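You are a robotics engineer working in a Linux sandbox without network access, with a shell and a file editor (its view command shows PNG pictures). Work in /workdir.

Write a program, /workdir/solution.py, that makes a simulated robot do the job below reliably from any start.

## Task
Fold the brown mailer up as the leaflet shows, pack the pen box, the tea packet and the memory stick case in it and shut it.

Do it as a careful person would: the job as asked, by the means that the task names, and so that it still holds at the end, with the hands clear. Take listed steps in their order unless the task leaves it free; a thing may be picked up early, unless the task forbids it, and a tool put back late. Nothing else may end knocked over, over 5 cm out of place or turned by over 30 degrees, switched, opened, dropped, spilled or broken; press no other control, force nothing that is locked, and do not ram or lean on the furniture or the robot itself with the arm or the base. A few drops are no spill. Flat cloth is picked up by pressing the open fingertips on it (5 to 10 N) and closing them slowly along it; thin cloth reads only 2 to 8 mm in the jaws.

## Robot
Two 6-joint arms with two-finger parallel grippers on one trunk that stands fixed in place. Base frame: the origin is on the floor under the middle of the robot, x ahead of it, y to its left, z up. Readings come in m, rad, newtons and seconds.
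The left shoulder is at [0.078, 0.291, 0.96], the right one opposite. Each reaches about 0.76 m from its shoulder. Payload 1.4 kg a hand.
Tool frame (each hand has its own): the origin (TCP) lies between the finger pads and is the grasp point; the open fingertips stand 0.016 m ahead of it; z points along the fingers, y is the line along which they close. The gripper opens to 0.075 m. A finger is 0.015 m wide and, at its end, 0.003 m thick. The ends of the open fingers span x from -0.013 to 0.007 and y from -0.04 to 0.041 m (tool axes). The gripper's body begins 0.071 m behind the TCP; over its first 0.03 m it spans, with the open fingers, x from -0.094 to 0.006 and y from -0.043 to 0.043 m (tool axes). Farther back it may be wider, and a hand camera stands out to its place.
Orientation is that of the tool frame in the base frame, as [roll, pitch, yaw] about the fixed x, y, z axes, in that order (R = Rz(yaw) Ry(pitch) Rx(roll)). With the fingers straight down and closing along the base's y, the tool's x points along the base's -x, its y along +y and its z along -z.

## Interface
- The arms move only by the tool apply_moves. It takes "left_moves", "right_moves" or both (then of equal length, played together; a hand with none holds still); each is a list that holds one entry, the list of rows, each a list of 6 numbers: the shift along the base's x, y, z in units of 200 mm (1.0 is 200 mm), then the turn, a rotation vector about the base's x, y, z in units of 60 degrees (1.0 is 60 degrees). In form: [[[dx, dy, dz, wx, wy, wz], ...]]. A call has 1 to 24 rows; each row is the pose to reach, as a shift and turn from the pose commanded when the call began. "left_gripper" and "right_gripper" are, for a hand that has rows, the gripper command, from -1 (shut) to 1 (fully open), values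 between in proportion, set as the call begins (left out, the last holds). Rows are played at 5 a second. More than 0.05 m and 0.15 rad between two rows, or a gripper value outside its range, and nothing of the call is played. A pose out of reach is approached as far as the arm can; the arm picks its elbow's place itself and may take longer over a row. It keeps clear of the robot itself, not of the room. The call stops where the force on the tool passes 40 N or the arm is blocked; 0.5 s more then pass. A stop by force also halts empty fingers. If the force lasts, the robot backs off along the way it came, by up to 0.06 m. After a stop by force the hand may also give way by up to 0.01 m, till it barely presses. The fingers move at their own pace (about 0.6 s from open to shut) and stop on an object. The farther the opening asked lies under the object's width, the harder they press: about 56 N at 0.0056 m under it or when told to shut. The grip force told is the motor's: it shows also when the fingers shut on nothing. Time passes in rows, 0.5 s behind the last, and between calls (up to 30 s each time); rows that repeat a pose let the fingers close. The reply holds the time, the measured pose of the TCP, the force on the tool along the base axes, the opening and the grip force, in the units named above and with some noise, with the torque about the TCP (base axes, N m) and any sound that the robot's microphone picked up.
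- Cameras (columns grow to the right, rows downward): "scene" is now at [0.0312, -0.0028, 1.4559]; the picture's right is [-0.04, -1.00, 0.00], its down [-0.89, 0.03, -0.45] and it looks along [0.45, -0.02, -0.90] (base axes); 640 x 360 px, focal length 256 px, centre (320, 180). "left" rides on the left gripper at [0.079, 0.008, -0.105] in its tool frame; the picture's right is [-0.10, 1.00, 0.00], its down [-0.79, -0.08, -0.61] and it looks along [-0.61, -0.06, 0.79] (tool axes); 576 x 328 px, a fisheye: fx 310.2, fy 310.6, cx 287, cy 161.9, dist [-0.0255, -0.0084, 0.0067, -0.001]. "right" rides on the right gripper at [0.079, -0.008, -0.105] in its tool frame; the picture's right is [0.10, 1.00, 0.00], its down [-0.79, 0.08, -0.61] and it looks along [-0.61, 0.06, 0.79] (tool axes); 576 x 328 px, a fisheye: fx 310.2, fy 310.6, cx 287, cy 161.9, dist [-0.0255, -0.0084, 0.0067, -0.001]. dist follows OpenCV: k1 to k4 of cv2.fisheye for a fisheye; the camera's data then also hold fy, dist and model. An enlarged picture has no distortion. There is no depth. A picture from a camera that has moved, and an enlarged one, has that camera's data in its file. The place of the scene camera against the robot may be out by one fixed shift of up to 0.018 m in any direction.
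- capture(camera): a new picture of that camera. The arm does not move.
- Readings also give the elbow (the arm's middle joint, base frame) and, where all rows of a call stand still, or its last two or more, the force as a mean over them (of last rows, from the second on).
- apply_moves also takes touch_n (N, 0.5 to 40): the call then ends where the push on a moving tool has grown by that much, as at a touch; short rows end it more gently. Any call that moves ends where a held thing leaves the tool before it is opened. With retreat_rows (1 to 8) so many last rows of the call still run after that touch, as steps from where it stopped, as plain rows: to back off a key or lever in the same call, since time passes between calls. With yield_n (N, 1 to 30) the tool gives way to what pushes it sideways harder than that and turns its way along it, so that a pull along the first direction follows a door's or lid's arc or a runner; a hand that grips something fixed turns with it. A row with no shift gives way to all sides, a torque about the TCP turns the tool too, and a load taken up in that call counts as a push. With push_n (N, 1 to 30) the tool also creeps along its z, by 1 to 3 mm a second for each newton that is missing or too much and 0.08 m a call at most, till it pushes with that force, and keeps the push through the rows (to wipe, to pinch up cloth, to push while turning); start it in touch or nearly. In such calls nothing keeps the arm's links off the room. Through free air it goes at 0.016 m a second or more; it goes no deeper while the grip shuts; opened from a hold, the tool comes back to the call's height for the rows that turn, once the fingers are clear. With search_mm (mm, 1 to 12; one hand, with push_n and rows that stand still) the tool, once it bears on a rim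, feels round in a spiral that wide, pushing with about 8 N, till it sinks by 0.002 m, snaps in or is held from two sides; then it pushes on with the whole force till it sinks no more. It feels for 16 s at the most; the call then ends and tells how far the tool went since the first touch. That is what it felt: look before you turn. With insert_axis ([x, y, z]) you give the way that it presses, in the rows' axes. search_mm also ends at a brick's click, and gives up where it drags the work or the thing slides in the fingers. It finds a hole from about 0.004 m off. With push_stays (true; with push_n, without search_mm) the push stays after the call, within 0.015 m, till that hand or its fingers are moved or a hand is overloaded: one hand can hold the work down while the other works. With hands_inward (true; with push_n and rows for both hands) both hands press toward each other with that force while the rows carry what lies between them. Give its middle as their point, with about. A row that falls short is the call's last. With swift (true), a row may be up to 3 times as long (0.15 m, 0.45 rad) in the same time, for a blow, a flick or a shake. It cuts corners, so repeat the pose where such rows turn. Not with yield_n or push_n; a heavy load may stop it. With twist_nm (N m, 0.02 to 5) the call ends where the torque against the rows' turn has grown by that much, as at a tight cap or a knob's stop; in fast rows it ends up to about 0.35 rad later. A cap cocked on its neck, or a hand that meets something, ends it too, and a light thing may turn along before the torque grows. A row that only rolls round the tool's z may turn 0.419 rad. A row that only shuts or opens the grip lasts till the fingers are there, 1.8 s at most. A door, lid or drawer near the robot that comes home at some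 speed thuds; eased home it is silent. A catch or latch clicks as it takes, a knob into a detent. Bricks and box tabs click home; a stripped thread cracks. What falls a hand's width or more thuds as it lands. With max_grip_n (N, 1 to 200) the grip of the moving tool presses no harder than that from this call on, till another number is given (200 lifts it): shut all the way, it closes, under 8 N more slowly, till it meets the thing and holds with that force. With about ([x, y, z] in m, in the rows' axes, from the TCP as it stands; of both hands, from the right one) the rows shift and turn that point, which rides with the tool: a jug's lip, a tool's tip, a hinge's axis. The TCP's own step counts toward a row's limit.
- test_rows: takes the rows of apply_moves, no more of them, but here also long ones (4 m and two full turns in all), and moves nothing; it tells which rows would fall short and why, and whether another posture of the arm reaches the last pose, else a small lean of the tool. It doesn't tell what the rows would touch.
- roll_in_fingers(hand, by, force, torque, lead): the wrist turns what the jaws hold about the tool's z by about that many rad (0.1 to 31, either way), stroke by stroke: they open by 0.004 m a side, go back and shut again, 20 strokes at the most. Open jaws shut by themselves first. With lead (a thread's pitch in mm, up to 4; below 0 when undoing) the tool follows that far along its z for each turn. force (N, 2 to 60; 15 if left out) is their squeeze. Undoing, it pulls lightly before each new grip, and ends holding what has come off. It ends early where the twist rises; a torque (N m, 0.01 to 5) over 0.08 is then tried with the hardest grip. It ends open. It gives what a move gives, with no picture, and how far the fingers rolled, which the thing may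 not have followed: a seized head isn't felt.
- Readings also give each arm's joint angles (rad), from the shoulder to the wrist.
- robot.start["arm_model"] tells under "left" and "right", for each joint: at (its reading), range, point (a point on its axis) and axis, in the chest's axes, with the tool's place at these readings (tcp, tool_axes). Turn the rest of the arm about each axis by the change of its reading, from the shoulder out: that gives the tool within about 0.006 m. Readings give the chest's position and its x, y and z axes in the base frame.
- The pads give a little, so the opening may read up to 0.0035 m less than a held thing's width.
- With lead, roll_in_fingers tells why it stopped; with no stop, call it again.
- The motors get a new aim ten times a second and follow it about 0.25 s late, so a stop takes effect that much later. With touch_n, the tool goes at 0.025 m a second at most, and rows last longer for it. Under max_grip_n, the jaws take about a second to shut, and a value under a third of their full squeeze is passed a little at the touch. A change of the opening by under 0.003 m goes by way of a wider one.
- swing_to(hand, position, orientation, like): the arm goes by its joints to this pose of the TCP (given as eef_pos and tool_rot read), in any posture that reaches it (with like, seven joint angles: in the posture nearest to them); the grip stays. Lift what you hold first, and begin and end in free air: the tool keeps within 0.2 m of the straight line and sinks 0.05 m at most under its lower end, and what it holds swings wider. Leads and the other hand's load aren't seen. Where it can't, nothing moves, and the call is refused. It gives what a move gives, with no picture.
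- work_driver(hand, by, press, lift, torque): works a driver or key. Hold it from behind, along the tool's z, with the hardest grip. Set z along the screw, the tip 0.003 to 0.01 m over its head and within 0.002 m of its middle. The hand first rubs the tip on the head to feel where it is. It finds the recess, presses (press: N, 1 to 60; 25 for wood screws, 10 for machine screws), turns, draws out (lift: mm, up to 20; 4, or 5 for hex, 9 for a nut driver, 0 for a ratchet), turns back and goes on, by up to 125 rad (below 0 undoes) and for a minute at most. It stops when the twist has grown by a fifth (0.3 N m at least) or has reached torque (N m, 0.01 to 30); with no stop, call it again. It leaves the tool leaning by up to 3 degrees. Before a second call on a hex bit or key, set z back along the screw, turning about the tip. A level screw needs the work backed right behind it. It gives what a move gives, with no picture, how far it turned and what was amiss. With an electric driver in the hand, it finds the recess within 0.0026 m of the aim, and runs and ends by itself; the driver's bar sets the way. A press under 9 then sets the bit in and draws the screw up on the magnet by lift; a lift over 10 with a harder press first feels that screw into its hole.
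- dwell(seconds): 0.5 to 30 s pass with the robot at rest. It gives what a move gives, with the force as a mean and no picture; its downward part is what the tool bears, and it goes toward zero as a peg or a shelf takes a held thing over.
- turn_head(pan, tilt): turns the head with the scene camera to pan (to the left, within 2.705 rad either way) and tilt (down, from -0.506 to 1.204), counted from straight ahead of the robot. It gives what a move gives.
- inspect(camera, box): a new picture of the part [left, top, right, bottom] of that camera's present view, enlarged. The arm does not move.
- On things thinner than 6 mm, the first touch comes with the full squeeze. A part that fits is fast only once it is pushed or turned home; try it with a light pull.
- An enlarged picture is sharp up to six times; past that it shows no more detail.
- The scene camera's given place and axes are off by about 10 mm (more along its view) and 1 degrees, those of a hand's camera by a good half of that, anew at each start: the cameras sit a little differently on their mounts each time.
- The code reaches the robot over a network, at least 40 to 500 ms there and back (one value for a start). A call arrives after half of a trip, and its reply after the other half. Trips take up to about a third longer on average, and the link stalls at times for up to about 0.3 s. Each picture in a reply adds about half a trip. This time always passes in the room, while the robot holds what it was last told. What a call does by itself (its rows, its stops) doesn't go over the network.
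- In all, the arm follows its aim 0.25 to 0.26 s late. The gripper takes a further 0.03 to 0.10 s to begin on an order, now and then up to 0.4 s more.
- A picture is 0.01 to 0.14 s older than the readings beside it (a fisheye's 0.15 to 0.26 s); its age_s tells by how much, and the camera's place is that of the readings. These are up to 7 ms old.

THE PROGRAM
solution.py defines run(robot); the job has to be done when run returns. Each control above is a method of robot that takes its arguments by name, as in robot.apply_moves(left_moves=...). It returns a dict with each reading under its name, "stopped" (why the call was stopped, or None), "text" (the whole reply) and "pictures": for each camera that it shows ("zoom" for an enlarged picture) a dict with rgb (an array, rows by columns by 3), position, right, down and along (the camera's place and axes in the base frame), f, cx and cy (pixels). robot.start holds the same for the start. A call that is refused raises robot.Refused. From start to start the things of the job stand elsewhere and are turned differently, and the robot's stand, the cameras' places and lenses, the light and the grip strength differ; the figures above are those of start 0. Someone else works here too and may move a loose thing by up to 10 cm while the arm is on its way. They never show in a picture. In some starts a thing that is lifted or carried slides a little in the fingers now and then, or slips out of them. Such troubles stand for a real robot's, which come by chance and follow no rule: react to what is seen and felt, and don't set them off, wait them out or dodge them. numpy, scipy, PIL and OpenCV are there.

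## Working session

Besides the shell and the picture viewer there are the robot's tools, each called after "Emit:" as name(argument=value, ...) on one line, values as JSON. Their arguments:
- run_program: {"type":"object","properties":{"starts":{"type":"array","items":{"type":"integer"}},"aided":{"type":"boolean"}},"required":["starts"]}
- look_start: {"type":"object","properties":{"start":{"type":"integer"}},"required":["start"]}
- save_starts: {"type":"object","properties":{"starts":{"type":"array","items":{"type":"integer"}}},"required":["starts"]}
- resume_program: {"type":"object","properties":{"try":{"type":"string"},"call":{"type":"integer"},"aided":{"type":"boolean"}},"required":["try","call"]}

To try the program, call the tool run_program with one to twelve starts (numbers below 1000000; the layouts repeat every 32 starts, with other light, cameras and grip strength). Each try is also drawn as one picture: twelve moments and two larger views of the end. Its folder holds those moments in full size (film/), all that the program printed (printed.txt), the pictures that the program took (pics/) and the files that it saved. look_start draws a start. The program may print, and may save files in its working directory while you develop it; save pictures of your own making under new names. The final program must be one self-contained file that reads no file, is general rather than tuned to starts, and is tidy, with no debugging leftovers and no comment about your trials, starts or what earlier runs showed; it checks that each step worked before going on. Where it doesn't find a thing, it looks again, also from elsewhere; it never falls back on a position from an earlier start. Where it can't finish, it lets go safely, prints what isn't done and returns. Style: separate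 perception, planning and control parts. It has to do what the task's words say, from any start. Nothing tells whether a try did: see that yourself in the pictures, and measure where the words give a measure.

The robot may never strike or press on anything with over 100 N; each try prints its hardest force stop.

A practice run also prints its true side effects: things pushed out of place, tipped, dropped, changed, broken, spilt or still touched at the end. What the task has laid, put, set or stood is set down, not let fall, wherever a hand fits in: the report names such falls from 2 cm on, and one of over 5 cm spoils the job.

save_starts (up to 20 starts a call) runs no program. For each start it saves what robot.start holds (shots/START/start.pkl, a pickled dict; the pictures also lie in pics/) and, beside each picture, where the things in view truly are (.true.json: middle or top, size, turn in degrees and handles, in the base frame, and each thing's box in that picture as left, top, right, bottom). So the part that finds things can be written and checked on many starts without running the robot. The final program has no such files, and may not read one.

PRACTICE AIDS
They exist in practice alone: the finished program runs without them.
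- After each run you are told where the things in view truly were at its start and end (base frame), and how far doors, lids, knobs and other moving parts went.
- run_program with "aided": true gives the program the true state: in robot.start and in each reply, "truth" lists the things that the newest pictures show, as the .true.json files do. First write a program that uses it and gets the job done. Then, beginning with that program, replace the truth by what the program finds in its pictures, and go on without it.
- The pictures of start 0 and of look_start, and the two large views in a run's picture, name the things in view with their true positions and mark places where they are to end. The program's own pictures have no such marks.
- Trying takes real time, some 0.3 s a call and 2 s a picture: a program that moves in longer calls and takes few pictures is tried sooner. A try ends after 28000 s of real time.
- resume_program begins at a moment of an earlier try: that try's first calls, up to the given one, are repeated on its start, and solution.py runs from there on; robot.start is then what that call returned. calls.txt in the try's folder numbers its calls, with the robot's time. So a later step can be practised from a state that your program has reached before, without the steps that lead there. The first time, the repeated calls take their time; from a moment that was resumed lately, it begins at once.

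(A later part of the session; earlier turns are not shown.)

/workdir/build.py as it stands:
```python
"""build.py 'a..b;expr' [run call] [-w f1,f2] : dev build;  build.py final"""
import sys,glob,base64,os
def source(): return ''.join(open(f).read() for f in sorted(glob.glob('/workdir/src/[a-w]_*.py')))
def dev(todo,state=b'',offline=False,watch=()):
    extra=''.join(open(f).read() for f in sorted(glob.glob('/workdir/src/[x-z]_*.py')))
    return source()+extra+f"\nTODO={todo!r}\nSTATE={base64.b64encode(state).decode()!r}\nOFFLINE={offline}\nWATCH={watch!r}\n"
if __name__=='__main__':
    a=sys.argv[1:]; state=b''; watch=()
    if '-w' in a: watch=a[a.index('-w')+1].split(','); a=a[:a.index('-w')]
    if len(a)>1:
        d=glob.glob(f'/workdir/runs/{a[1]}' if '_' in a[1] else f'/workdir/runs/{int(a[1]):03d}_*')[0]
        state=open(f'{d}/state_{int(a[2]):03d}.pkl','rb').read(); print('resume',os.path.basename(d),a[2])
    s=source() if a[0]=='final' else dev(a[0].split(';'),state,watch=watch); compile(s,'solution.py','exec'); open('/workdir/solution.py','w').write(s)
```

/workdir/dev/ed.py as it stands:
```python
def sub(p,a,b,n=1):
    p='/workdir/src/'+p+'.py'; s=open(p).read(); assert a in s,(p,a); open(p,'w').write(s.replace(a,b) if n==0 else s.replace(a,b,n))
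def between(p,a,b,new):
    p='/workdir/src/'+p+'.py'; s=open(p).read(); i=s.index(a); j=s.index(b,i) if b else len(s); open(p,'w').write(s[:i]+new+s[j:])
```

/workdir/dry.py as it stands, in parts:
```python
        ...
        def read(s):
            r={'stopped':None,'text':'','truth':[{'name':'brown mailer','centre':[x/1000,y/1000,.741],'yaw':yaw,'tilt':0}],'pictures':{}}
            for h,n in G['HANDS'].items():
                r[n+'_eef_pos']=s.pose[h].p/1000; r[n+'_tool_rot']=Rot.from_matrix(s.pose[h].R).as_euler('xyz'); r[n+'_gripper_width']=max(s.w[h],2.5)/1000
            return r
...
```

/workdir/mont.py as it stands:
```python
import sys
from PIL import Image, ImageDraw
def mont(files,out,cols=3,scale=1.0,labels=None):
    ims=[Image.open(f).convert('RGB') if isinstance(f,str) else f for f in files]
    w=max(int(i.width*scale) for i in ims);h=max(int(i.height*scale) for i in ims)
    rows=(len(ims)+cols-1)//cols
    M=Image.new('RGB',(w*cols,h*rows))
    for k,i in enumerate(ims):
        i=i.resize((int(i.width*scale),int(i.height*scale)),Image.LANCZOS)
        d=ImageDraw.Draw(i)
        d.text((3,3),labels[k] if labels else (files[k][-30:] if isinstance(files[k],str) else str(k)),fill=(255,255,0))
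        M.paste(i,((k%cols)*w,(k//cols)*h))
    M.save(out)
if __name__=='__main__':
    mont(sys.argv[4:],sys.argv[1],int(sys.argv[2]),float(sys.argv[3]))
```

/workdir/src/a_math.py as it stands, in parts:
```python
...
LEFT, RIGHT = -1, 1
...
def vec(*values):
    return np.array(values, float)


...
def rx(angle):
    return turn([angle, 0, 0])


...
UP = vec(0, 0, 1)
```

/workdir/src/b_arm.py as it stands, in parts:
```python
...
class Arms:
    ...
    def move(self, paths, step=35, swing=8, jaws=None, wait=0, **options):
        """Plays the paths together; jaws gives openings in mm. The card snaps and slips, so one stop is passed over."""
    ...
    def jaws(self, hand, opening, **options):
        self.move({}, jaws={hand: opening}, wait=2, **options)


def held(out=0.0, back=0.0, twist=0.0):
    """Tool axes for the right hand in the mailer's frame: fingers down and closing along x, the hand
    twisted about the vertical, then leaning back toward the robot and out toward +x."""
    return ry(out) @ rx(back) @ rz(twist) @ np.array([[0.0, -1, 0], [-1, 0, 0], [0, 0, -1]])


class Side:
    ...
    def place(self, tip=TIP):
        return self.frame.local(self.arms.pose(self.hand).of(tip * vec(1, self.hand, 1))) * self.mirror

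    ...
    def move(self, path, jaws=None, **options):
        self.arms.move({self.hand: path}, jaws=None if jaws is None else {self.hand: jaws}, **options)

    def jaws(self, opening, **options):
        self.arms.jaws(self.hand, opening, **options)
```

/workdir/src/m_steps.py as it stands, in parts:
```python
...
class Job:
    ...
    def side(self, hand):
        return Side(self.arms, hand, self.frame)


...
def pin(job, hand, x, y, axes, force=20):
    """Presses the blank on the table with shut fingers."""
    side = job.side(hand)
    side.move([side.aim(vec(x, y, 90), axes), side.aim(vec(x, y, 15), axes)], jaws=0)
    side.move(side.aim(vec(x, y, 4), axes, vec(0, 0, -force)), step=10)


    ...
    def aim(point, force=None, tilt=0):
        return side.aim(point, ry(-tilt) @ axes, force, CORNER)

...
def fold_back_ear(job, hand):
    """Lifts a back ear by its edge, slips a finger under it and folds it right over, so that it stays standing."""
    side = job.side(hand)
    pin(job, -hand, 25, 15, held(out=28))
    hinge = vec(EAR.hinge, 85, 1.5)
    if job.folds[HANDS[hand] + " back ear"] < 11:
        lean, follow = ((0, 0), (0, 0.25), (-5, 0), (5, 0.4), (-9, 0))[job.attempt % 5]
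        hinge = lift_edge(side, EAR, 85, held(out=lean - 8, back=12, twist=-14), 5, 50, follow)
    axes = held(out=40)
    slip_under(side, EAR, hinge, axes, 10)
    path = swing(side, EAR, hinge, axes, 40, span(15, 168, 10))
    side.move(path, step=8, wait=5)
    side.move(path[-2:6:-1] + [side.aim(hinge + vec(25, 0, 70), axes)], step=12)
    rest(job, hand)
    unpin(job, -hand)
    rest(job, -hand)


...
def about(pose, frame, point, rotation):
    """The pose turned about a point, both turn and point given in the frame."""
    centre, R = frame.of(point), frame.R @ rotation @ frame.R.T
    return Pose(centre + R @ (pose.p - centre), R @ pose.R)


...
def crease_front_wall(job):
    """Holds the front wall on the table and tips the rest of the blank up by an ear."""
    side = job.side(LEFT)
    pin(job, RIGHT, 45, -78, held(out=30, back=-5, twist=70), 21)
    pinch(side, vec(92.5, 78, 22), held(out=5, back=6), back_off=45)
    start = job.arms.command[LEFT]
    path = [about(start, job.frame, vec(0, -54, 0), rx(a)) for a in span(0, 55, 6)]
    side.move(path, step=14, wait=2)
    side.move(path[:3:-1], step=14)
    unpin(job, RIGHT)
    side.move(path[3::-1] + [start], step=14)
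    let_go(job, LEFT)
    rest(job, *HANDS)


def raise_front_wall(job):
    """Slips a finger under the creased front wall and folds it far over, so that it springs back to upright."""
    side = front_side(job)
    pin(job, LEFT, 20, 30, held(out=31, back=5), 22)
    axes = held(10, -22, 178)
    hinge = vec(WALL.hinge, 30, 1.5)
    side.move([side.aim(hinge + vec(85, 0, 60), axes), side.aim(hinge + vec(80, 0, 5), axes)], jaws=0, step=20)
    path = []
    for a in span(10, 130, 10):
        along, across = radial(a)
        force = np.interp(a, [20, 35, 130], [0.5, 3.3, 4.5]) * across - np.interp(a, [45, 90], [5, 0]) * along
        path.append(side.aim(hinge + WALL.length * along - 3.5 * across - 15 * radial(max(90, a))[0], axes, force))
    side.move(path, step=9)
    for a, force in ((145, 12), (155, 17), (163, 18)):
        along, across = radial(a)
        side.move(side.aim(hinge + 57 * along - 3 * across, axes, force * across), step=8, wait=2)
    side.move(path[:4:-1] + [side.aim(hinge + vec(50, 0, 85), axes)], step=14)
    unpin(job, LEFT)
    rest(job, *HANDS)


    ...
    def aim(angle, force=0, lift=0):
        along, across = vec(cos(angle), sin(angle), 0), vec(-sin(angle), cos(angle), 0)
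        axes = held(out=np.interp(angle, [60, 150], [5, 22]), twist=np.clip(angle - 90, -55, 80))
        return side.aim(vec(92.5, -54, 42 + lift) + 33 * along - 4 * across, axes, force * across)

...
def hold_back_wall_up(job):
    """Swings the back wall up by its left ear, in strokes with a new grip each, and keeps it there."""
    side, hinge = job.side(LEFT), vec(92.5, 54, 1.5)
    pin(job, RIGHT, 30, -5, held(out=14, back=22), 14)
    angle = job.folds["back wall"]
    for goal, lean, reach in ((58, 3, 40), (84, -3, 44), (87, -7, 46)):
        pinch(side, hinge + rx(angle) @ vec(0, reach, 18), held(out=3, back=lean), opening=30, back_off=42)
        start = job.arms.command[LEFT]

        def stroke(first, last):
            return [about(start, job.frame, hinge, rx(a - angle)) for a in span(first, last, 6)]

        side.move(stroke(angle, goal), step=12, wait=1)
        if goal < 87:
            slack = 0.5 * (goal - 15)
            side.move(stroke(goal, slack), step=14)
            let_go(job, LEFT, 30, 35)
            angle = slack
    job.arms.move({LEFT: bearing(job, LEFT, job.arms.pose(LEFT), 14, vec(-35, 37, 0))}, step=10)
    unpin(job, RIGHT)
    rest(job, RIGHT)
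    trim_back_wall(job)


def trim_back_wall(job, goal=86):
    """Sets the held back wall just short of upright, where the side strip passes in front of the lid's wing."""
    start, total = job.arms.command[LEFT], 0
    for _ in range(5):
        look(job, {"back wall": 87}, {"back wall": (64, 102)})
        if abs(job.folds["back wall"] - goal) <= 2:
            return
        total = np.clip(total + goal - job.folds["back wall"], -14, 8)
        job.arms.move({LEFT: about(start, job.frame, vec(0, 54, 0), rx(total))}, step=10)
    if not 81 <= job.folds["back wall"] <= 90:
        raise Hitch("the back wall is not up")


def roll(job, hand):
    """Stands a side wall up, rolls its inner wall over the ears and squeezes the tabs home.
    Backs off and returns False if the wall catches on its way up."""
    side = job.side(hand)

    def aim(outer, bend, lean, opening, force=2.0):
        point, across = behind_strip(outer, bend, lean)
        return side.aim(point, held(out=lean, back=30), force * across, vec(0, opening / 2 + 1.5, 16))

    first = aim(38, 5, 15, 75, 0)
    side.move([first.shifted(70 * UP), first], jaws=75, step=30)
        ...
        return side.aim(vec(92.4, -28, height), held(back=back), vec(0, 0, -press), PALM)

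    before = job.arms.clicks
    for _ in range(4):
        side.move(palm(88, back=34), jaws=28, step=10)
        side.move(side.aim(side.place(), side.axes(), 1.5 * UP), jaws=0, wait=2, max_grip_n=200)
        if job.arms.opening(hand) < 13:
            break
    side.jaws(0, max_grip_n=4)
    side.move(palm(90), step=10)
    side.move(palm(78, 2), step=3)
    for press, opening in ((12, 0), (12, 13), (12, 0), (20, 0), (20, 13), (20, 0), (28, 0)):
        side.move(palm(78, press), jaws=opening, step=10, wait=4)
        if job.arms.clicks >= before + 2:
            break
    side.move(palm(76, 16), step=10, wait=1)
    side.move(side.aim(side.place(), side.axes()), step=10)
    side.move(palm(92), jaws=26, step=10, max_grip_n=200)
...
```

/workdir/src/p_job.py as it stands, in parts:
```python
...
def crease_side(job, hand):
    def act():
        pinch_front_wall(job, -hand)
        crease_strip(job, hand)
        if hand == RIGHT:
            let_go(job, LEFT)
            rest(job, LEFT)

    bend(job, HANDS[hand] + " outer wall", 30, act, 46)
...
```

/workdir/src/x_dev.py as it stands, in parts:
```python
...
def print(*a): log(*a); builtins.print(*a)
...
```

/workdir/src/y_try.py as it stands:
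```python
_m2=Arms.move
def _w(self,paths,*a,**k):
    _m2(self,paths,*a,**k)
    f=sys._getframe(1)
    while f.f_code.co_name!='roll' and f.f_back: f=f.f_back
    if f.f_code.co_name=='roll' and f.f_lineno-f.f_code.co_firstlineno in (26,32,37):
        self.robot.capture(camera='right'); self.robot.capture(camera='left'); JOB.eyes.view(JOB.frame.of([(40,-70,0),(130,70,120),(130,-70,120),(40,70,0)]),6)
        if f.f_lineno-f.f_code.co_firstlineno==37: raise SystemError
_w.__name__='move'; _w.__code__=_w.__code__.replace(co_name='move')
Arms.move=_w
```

Emit:
resume_program(try="078_start1", call=144, aided=true)

```text
start 1: the program ran to its end; ended at 414 s after 47 calls; force stops 0; side effects: mailer left back ear is still touched; mailer right side is still touched; mailer right roll is still touched; picture: runs/080_start1/film.png
truly, at the start (base frame, m): brown mailer middle [0.323, 0.083, 0.741], turned -93.0 degrees; pen box middle [0.316, -0.385, 0.748], turned -179.0 degrees; brown mailer inside top [0.327, 0.083, 0.743], turned -93.0 degrees; tea packet middle [0.38, -0.25, 0.748], turned -90.0 degrees; memory stick case middle [0.522, -0.243, 0.748], turned 29.0 degrees; brown mailer front wall middle [0.234, 0.087, 0.741], turned to 0.0 degrees (shut 90.0, open 0.0); brown mailer right front ear middle [0.23, -0.029, 0.741], turned to -0.0 degrees (shut 90.0, open 0.0); brown mailer right outer wall middle [0.318, -0.048, 0.741], turned to -0.0 degrees (shut 90.0, open 0.0); brown mailer right wall top middle [0.316, -0.087, 0.741], turned to 0.0 degrees (shut 90.0, open 0.0); brown mailer right back ear middle [0.406, -0.037, 0.741], turned to 0.0 degrees (shut 90.0, open 0.0); brown mailer back wall middle [0.413, 0.079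, 0.741], turned to -0.0 degrees (shut 90.0, open 0.0); brown mailer right inner wall middle [0.314, -0.125, 0.741], turned to 0.0 degrees (shut 90.0, open 0.0); brown mailer left front ear middle [0.241, 0.203, 0.741], turned to -0.0 degrees (shut 90.0, open 0.0); brown mailer left outer wall middle [0.329, 0.215, 0.741], turned to -0.0 degrees (shut 90.0, open 0.0); brown mailer left back ear middle [0.417, 0.196, 0.741], turned to 0.0 degrees (shut 90.0, open 0.0); brown mailer left wall top middle [0.331, 0.253, 0.741], turned to 0.0 degrees (shut 90.0, open 0.0)
truly, at the end (base frame, m): brown mailer middle [0.387, 0.053, 0.741], turned -90.0 degrees; pen box middle [0.316, -0.385, 0.748], turned -179.0 degrees; brown mailer inside top [0.391, 0.053, 0.743], turned -90.0 degrees; tea packet middle [0.305, -0.27, 0.748], turned -91.0 degrees; memory stick case middle [0.522, -0.243, 0.748], turned 29.0 degrees; brown mailer right outer wall middle [0.386, -0.043, 0.777], turned to 90.3 degrees (shut 90.0, open 0.0); brown mailer right inner wall middle [0.386, -0.036, 0.778], turned to 96.4 degrees (shut 90.0, open 0.0); brown mailer left back ear middle [0.42, 0.147, 0.777], turned to 85.5 degrees (shut 90.0, open 0.0); brown mailer right back ear middle [0.419, -0.04, 0.777], turned to 90.0 degrees (shut 90.0, open 0.0); brown mailer right front ear middle [0.352, -0.039, 0.778], turned to 91.0 degrees (shut 90.0, open 0.0); brown mailer right wall top middle [0.386, -0.039, 0.813], turned to 83.0 degrees (shut 90.0, open 0.0); brown mailer left front ear middle [0.352, 0.143, 0.778], turned to 95.2 degrees (shut 90.0, open 0.0); brown mailer left outer wall middle [0.387, 0.184, 0.742], turned to 0.1 degrees (shut 90.0, open 0.0); brown mailer left lid wing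 middle [0.45, 0.163, 0.864], turned to 0.2 degrees (shut 90.0, open 0.0); brown mailer left wall top middle [0.387, 0.223, 0.742], turned to 0.3 degrees (shut 90.0, open 0.0); brown mailer back wall middle [0.443, 0.052, 0.777], turned to 85.9 degrees (shut 90.0, open 0.0)
truly, parts that move: brown mailer front wall turns from 90 (shut) to 0 (open) degrees: 0 at the start, 0 to 86.6 on the way, 82.1 at the end; brown mailer right front ear turns from 90 (shut) to 0 (open) degrees: -0 at the start, -0 to 96.5 on the way, 91 at the end; brown mailer right outer wall turns from 90 (shut) to 0 (open) degrees: -0 at the start, -0 to 90.4 on the way, 90.3 at the end; brown mailer right wall top turns from 90 (shut) to 0 (open) degrees: 0 at the start, 0 to 83.6 on the way, 83 at the end; brown mailer right back ear turns from 90 (shut) to 0 (open) degrees: 0 at the start, 0 to 90.9 on the way, 90 at the end; brown mailer back wall turns from 90 (shut) to 0 (open) degrees: -0 at the start, -0.1 to 85.9 on the way, 85.9 at the end; brown mailer right inner wall turns from 90 (shut) to 0 (open) degrees: 0 at the start, 0 to 111 on the way, 96.4 at the end; brown mailer left front ear turns from 90 (shut) to 0 (open) degrees: -0 at the start, -0 to 95.4 on the way, 95.2 at the end
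```

```bash
cd /workdir && grep -E "roll:(26|27|30|31|32|34|37)|click|!!" runs/080_*/moves.txt | cut -c1-170; ls runs/080_*/pics | grep png | tail -9; python3 mont.py v/a.png 3 0.9 $(ls runs/080_*/pics/*.png | tail -9)
```

```text
175 roll:26 r[93 16 20] F[-0.5  3.4 -3.5] w28.3 R3 Rfe=89 Row=89 Riw=78 @386,51,-90
179 roll:27 r[98 15 20] F[-1.2  0.8 -0.2] w8.8 R3 Row=90 Rwt=69 Riw=111 Lbe=86 @386,53,-90
180 roll:30 r[98 15 20] F[-1.1  0.8 -0.1] w9.2 R1  @386,53,-90
181 roll:31 r[100  17  20] F[-1.2  3.4 -2.3] w9.3 R2 Rwt=72 BW=86 Riw=108 @386,53,-90
182 roll:32 r[99 20 15] F[-1.9  5.4 -8.2] w9.4 R8  @386,53,-90
186 roll:34 r[100  21  10] F[ -1.1   4.9 -14.4] w9.3 R14 Rwt=79 Riw=102 @387,53,-90
  !! 187 roll:34 heard: click, click
187 roll:34 r[99 21 10] F[ -0.8   4.6 -13.8] w13.2 R17 Rfe=91 Rwt=81 Riw=98 @387,53,-90
188 roll:37 r[99 21  9] F[ -0.9   5.9 -18.7] w13.2 R21 Rwt=82 Riw=97 @387,53,-90
216_right.png
217_left.png
218_zoom.png
223_right.png
224_left.png
225_zoom.png
229_right.png
230_left.png
231_zoom.png
```

View /workdir/v/a.png

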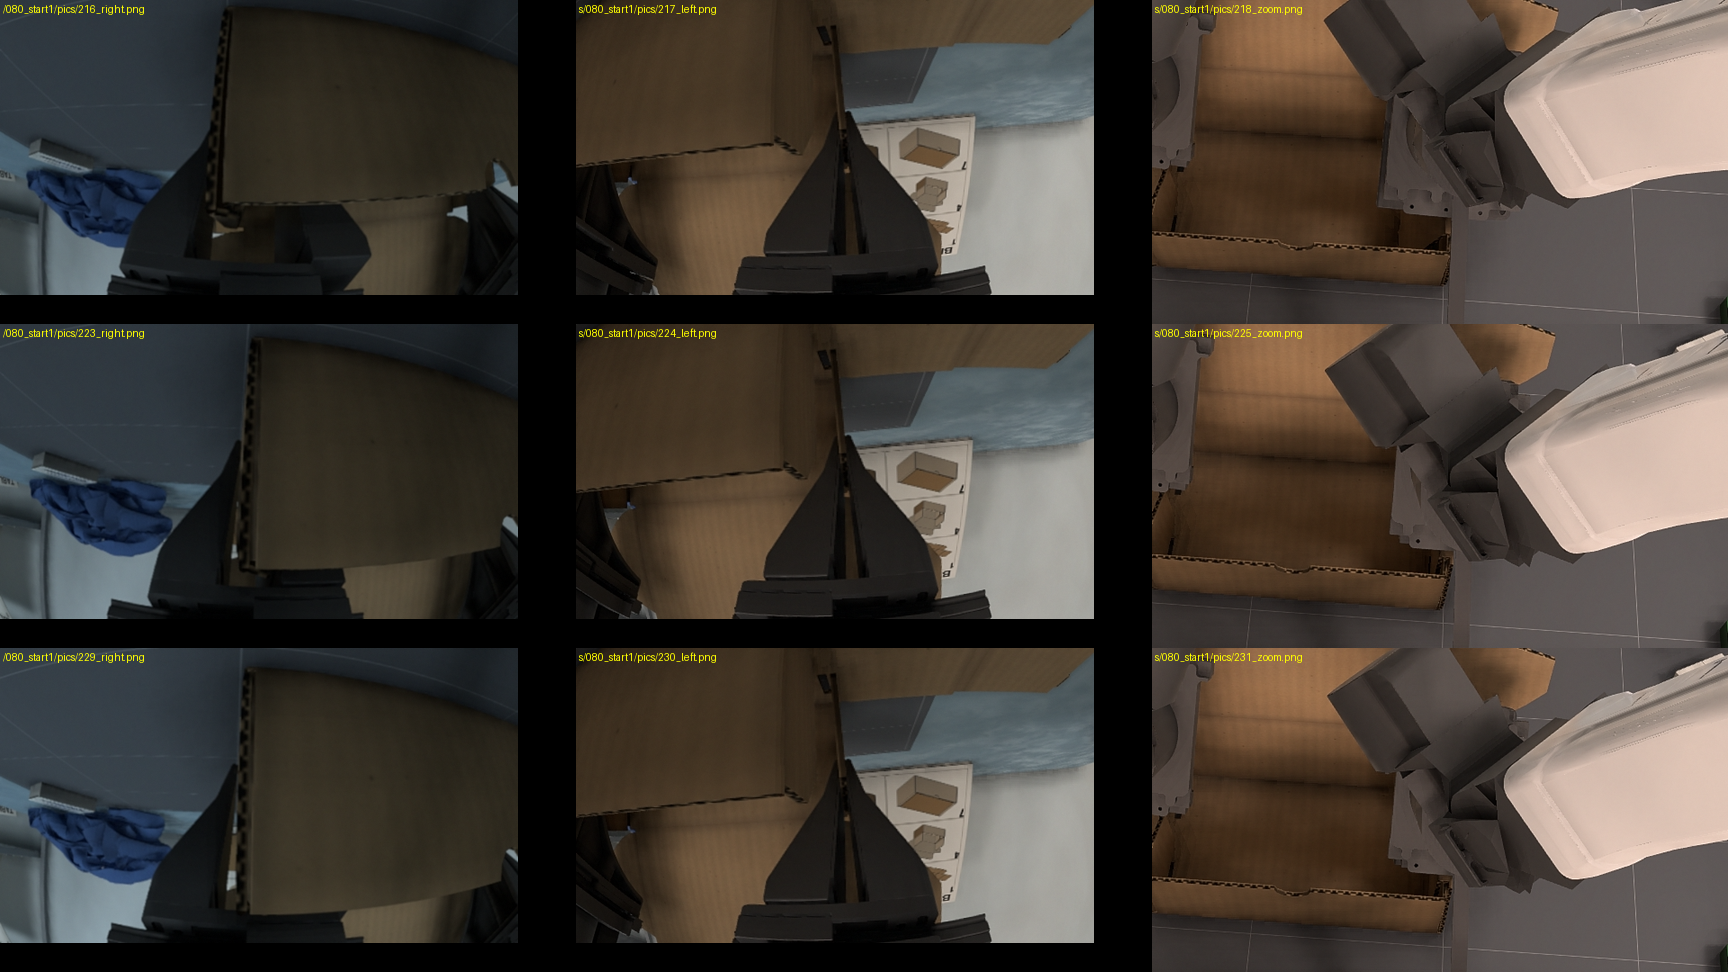

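```bash
cd /workdir && rm src/y_try.py; grep -E "FW=" runs/078_start1/moves.txt | awk '$1>=88' | cut -c1-170 | head -24; python3 - <<'EOF'
import glob,re
for d in sorted(glob.glob('runs/07[468]_*')):
    FW=BW=0; out=[]; n=0; rest=None
    for l in open(d+'/moves.txt'):
        m=re.search(r'FW=(-?\d+)',l); FW=int(m[1]) if m else FW
        m=re.search(r'BW=(-?\d+)',l); BW=int(m[1]) if m else BW
        if 'fold_front_wall done' in l: rest=FW
        m=re.match(r'\d+ roll:(\d+) (\w).*w(\S+) R',l)
        if ' roll:' in l and 'heard' not in l and re.search(r'F\[.*-(1[3-9]|2\d)\.',l): n+=1; fb=(FW,BW)
        if 'roll:' in l and 'click' in l: out.append(f'click after {n} FW{FW} BW{BW}'); n=-1
    print(d[5:],'rest',rest,out)
EOF
grep -E "raise_front_wall" runs/078_start1/moves.txt runs/078_start9/moves.txt | cut -c1-170
```

```text
93 raise_front_wall:12 r[ 30 -20  48] F[-0.1  3.3 -3.4] w0.1 R4 FW=116 @391,38,-91
94 raise_front_wall:15 r[ 38 -10  30] F[-0.   5.9 -7.8] w0.1 R9 FW=138 Rfe=-5 Lfe=-5 @391,38,-91
95 raise_front_wall:15 r[38 -6 24] F[ -0.7   7.1 -15.3] w0.1 R17 FW=146 Rfe=-25 Lfe=-25 @391,38,-91
96 raise_front_wall:15 r[39 -4 18] F[ -1.    5.6 -18.1] w0.1 R19 FW=154 Rfe=-52 Lfe=-52 @391,38,-91
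97 raise_front_wall:16 r[  29 -102   84] F[ 0.9 -0.9  2. ] w0.1 R2 FW=86 Rfe=-26 Lfe=-26 @391,38,-91
102 pinch_front_wall:3 l[ 47 -52  44] F[-0.4  0.1 -1.3] w2.4 R2 FW=90 @389,37,-92
111 let_go:4 l[ 49 -52  44] F[-0.1  0.2 -0.9] w30.2 R1 FW=86 @385,36,-93
116 pinch_front_wall:3 r[ 50 -54  41] F[-0.3 -0.1 -0.1] w2.6 R1 FW=89 @376,37,-95
125 let_go:4 r[ 53 -45  41] F[ 0.3  0.2 -0.3] w30.5 R1 FW=87 @381,42,-89
130 pinch_front_wall:3 l[ 49 -53  42] F[-0.  -0.1  0.1] w2.3 R0 FW=90 @377,42,-89
133 crease_strip:5 r[265   0  12] F[-1.6  0.6 -1. ] w0.0 R2 l[ 53 -52  79] F[ 0.5 -0.   1.4] w2.3 R2 FW=85 @383,44,-90 T6
135 crease_strip:8 l[ 59 -54  40] F[ -2.1   1.3 -16.1] w2.3 R15 FW=92 Row=5 Rwt=5 Riw=4 @384,49,-90
141 let_go:4 l[ 58 -52  42] F[-0.3  0.1 -1.1] w30.2 R1 FW=87 @384,49,-90
146 pin:4 r[ 45 -19  -2] F[ -2.1   1.8 -17. ] w0.0 R19 FW=82 @384,49,-90
165 unpin:3 r[ 45 -18  34] F[ 0.7 -0.6  2.2] w0.0 R2 FW=81 @385,50,-90
193 let_go:4 l[99 40 53] F[-0.1  0.9 -1.8] w30.1 R1 FW=82 BW=37 @387,52,-90 T19
194 let_go:5 l[102  -3  90] F[ 0.5 -2.3  2.5] w30.1 R3 FW=79 Lfe=94 @385,52,-89 T20
195 rest:6 l[ 382 -120  174] F[-0.1 -0.   0. ] w30.1 R2 FW=76 Lfe=88 @333,149,-95 T36
END FW=76 Rfe=89 Row=52 Rwt=44 Rbe=88 BW=37 Riw=64 Lfe=88 Low=0 Lbe=86 Lwt=0 Liw=-0 Lw=0 lid=-1 Rw=1 tuck=-0 p[533  30   8] t[420   9   8] m[374 222   8]
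074_start0 rest 84 ['click after 0 FW84 BW85', 'click after 1 FW91 BW83']
074_start2 rest 85 ['click after 0 FW86 BW85', 'click after 1 FW89 BW83']
074_start21 rest None []
074_start22 rest None []
074_start6 rest 86 ['click after 0 FW87 BW85', 'click after 3 FW88 BW82']
074_start7 rest 91 ['click after 0 FW92 BW86', 'click after 1 FW91 BW83']
076_start12 rest 88 ['click after 0 FW85 BW86', 'click after 0 FW88 BW83']
076_start21 rest None []
076_start22 rest 89 ['click after 0 FW90 BW87', 'click after 1 FW90 BW84']
076_start31 rest 89 []
076_start4 rest 89 ['click after 0 FW86 BW86', 'click after 1 FW91 BW83']
076_start6 rest 86 ['click after 0 FW86 BW86', 'click after 1 FW88 BW82']
078_start1 rest 86 []
078_start21 rest None []
078_start31 rest 89 ['click after 0 FW86 BW87', 'click after 1 FW91 BW83']
078_start4 rest 89 ['click after 3 FW88 BW82', 'click after 2 FW91 BW82']
078_start8 rest None []
078_start9 rest 89 ['click after 0 FW90 BW86', 'click after 1 FW90 BW83']
runs/078_start1/moves.txt:91 raise_front_wall:6 r[  29 -133   10] F[-0.9  0.6 -2.7] w0.1 R2  @391,38,-91
runs/078_start1/moves.txt:93 raise_front_wall:12 r[ 30 -20  48] F[-0.1  3.3 -3.4] w0.1 R4 FW=116 @391,38,-91
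runs/078_start1/moves.txt:94 raise_front_wall:15 r[ 38 -10  30] F[-0.   5.9 -7.8] w0.1 R9 FW=138 Rfe=-5 Lfe=-5 @391,38,-91
runs/078_start1/moves.txt:95 raise_front_wall:15 r[38 -6 24] F[ -0.7   7.1 -15.3] w0.1 R17 FW=146 Rfe=-25 Lfe=-25 @391,38,-91
runs/078_start1/moves.txt:96 raise_front_wall:15 r[39 -4 18] F[ -1.    5.6 -18.1] w0.1 R19 FW=154 Rfe=-52 Lfe=-52 @391,38,-91
runs/078_start1/moves.txt:97 raise_front_wall:16 r[  29 -102   84] F[ 0.9 -0.9  2. ] w0.1 R2 FW=86 Rfe=-26 Lfe=-26 @391,38,-91
runs/078_start9/moves.txt:79 raise_front_wall:6 r[  29 -133    9] F[-0.7  0.3 -2. ] w0.1 R1  @392,43,-94
runs/078_start9/moves.txt:81 raise_front_wall:12 r[ 33 -19  46] F[-0.4  3.1 -3. ] w0.1 R6 FW=125 @392,43,-94
runs/078_start9/moves.txt:82 raise_front_wall:15 r[34 -9 36] F[ -0.6   6.8 -10.3] w0.1 R11 Rfe=-12 FW=141 Lfe=-12 @392,43,-94
runs/078_start9/moves.txt:83 raise_front_wall:15 r[35 -5 29] F[ -0.9   7.8 -17. ] w0.1 R18 Rfe=-36 FW=150 Lfe=-36 @392,43,-94
runs/078_start9/moves.txt:84 raise_front_wall:15 r[35 -2 20] F[ -0.5   5.4 -17.8] w0.1 R20 Rfe=-76 FW=161 Lfe=-76 @392,43,-94
runs/078_start9/moves.txt:85 raise_front_wall:16 r[  32 -101   85] F[ 0.1 -0.8  0.9] w0.1 R2 Rfe=-38 FW=89 Lfe=-38 @392,43,-94
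```

```bash
cd /workdir && cat > /tmp/e.py <<'EOF'
exec(open('dev/ed.py').read())
sub('m_steps','''    side.move(side.aim(vec(x, y, 4), axes, vec(0, 0, -force)), step=10)
''','''    side.move(side.aim(vec(x, y, 1), axes, -1.5 * UP), step=8, wait=1)
    side.move(side.aim(side.place(), axes, -force * UP), step=10)
''')
sub('m_steps','pin(job, -hand, 25, 15, held(out=28))','pin(job, -hand, 30, 12, held(out=28))')
sub('m_steps','pin(job, RIGHT, 45, -78, held(out=30, back=-5, twist=70), 21)','pin(job, RIGHT, 50, -80, held(out=30, back=-5, twist=70), 22)')
sub('m_steps','pin(job, LEFT, 20, 30, held(out=31, back=5), 22)','pin(job, LEFT, 26, 24, held(out=31, back=5), 22)')
sub('m_steps','pin(job, RIGHT, 30, -5, held(out=14, back=22), 14)','pin(job, RIGHT, 33, -5, held(out=14, back=22), 15)')
sub('m_steps','''    side.jaws(0, max_grip_n=4)
''','''    if hand == RIGHT:
        tip_back_wall(job, job.arms.command[LEFT], max(88 - job.folds["back wall"], 0))
    side.jaws(0, max_grip_n=4)
''')
sub('m_steps','''        job.arms.move({LEFT: about(start, job.frame, vec(0, 54, 0), rx(total))}, step=10)
''','''        tip_back_wall(job, start, total)
''')
sub('m_steps','''def trim_back_wall(job, goal=86):''','''def tip_back_wall(job, start, angle):
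    job.arms.move({LEFT: about(start, job.frame, vec(0, 54, 0), rx(angle))}, step=10)


def trim_back_wall(job, goal=86):''')
sub('m_steps','''    Backs off and returns False if the wall catches on its way up."""''','''    The tabs only go home while front and back wall are nearly upright, or their ears prop the wall's top up.
    Backs off and returns False if the wall catches on its way up."""''')
EOF
python3 /tmp/e.py && python3 build.py '..'
```

```text
(no output)
```

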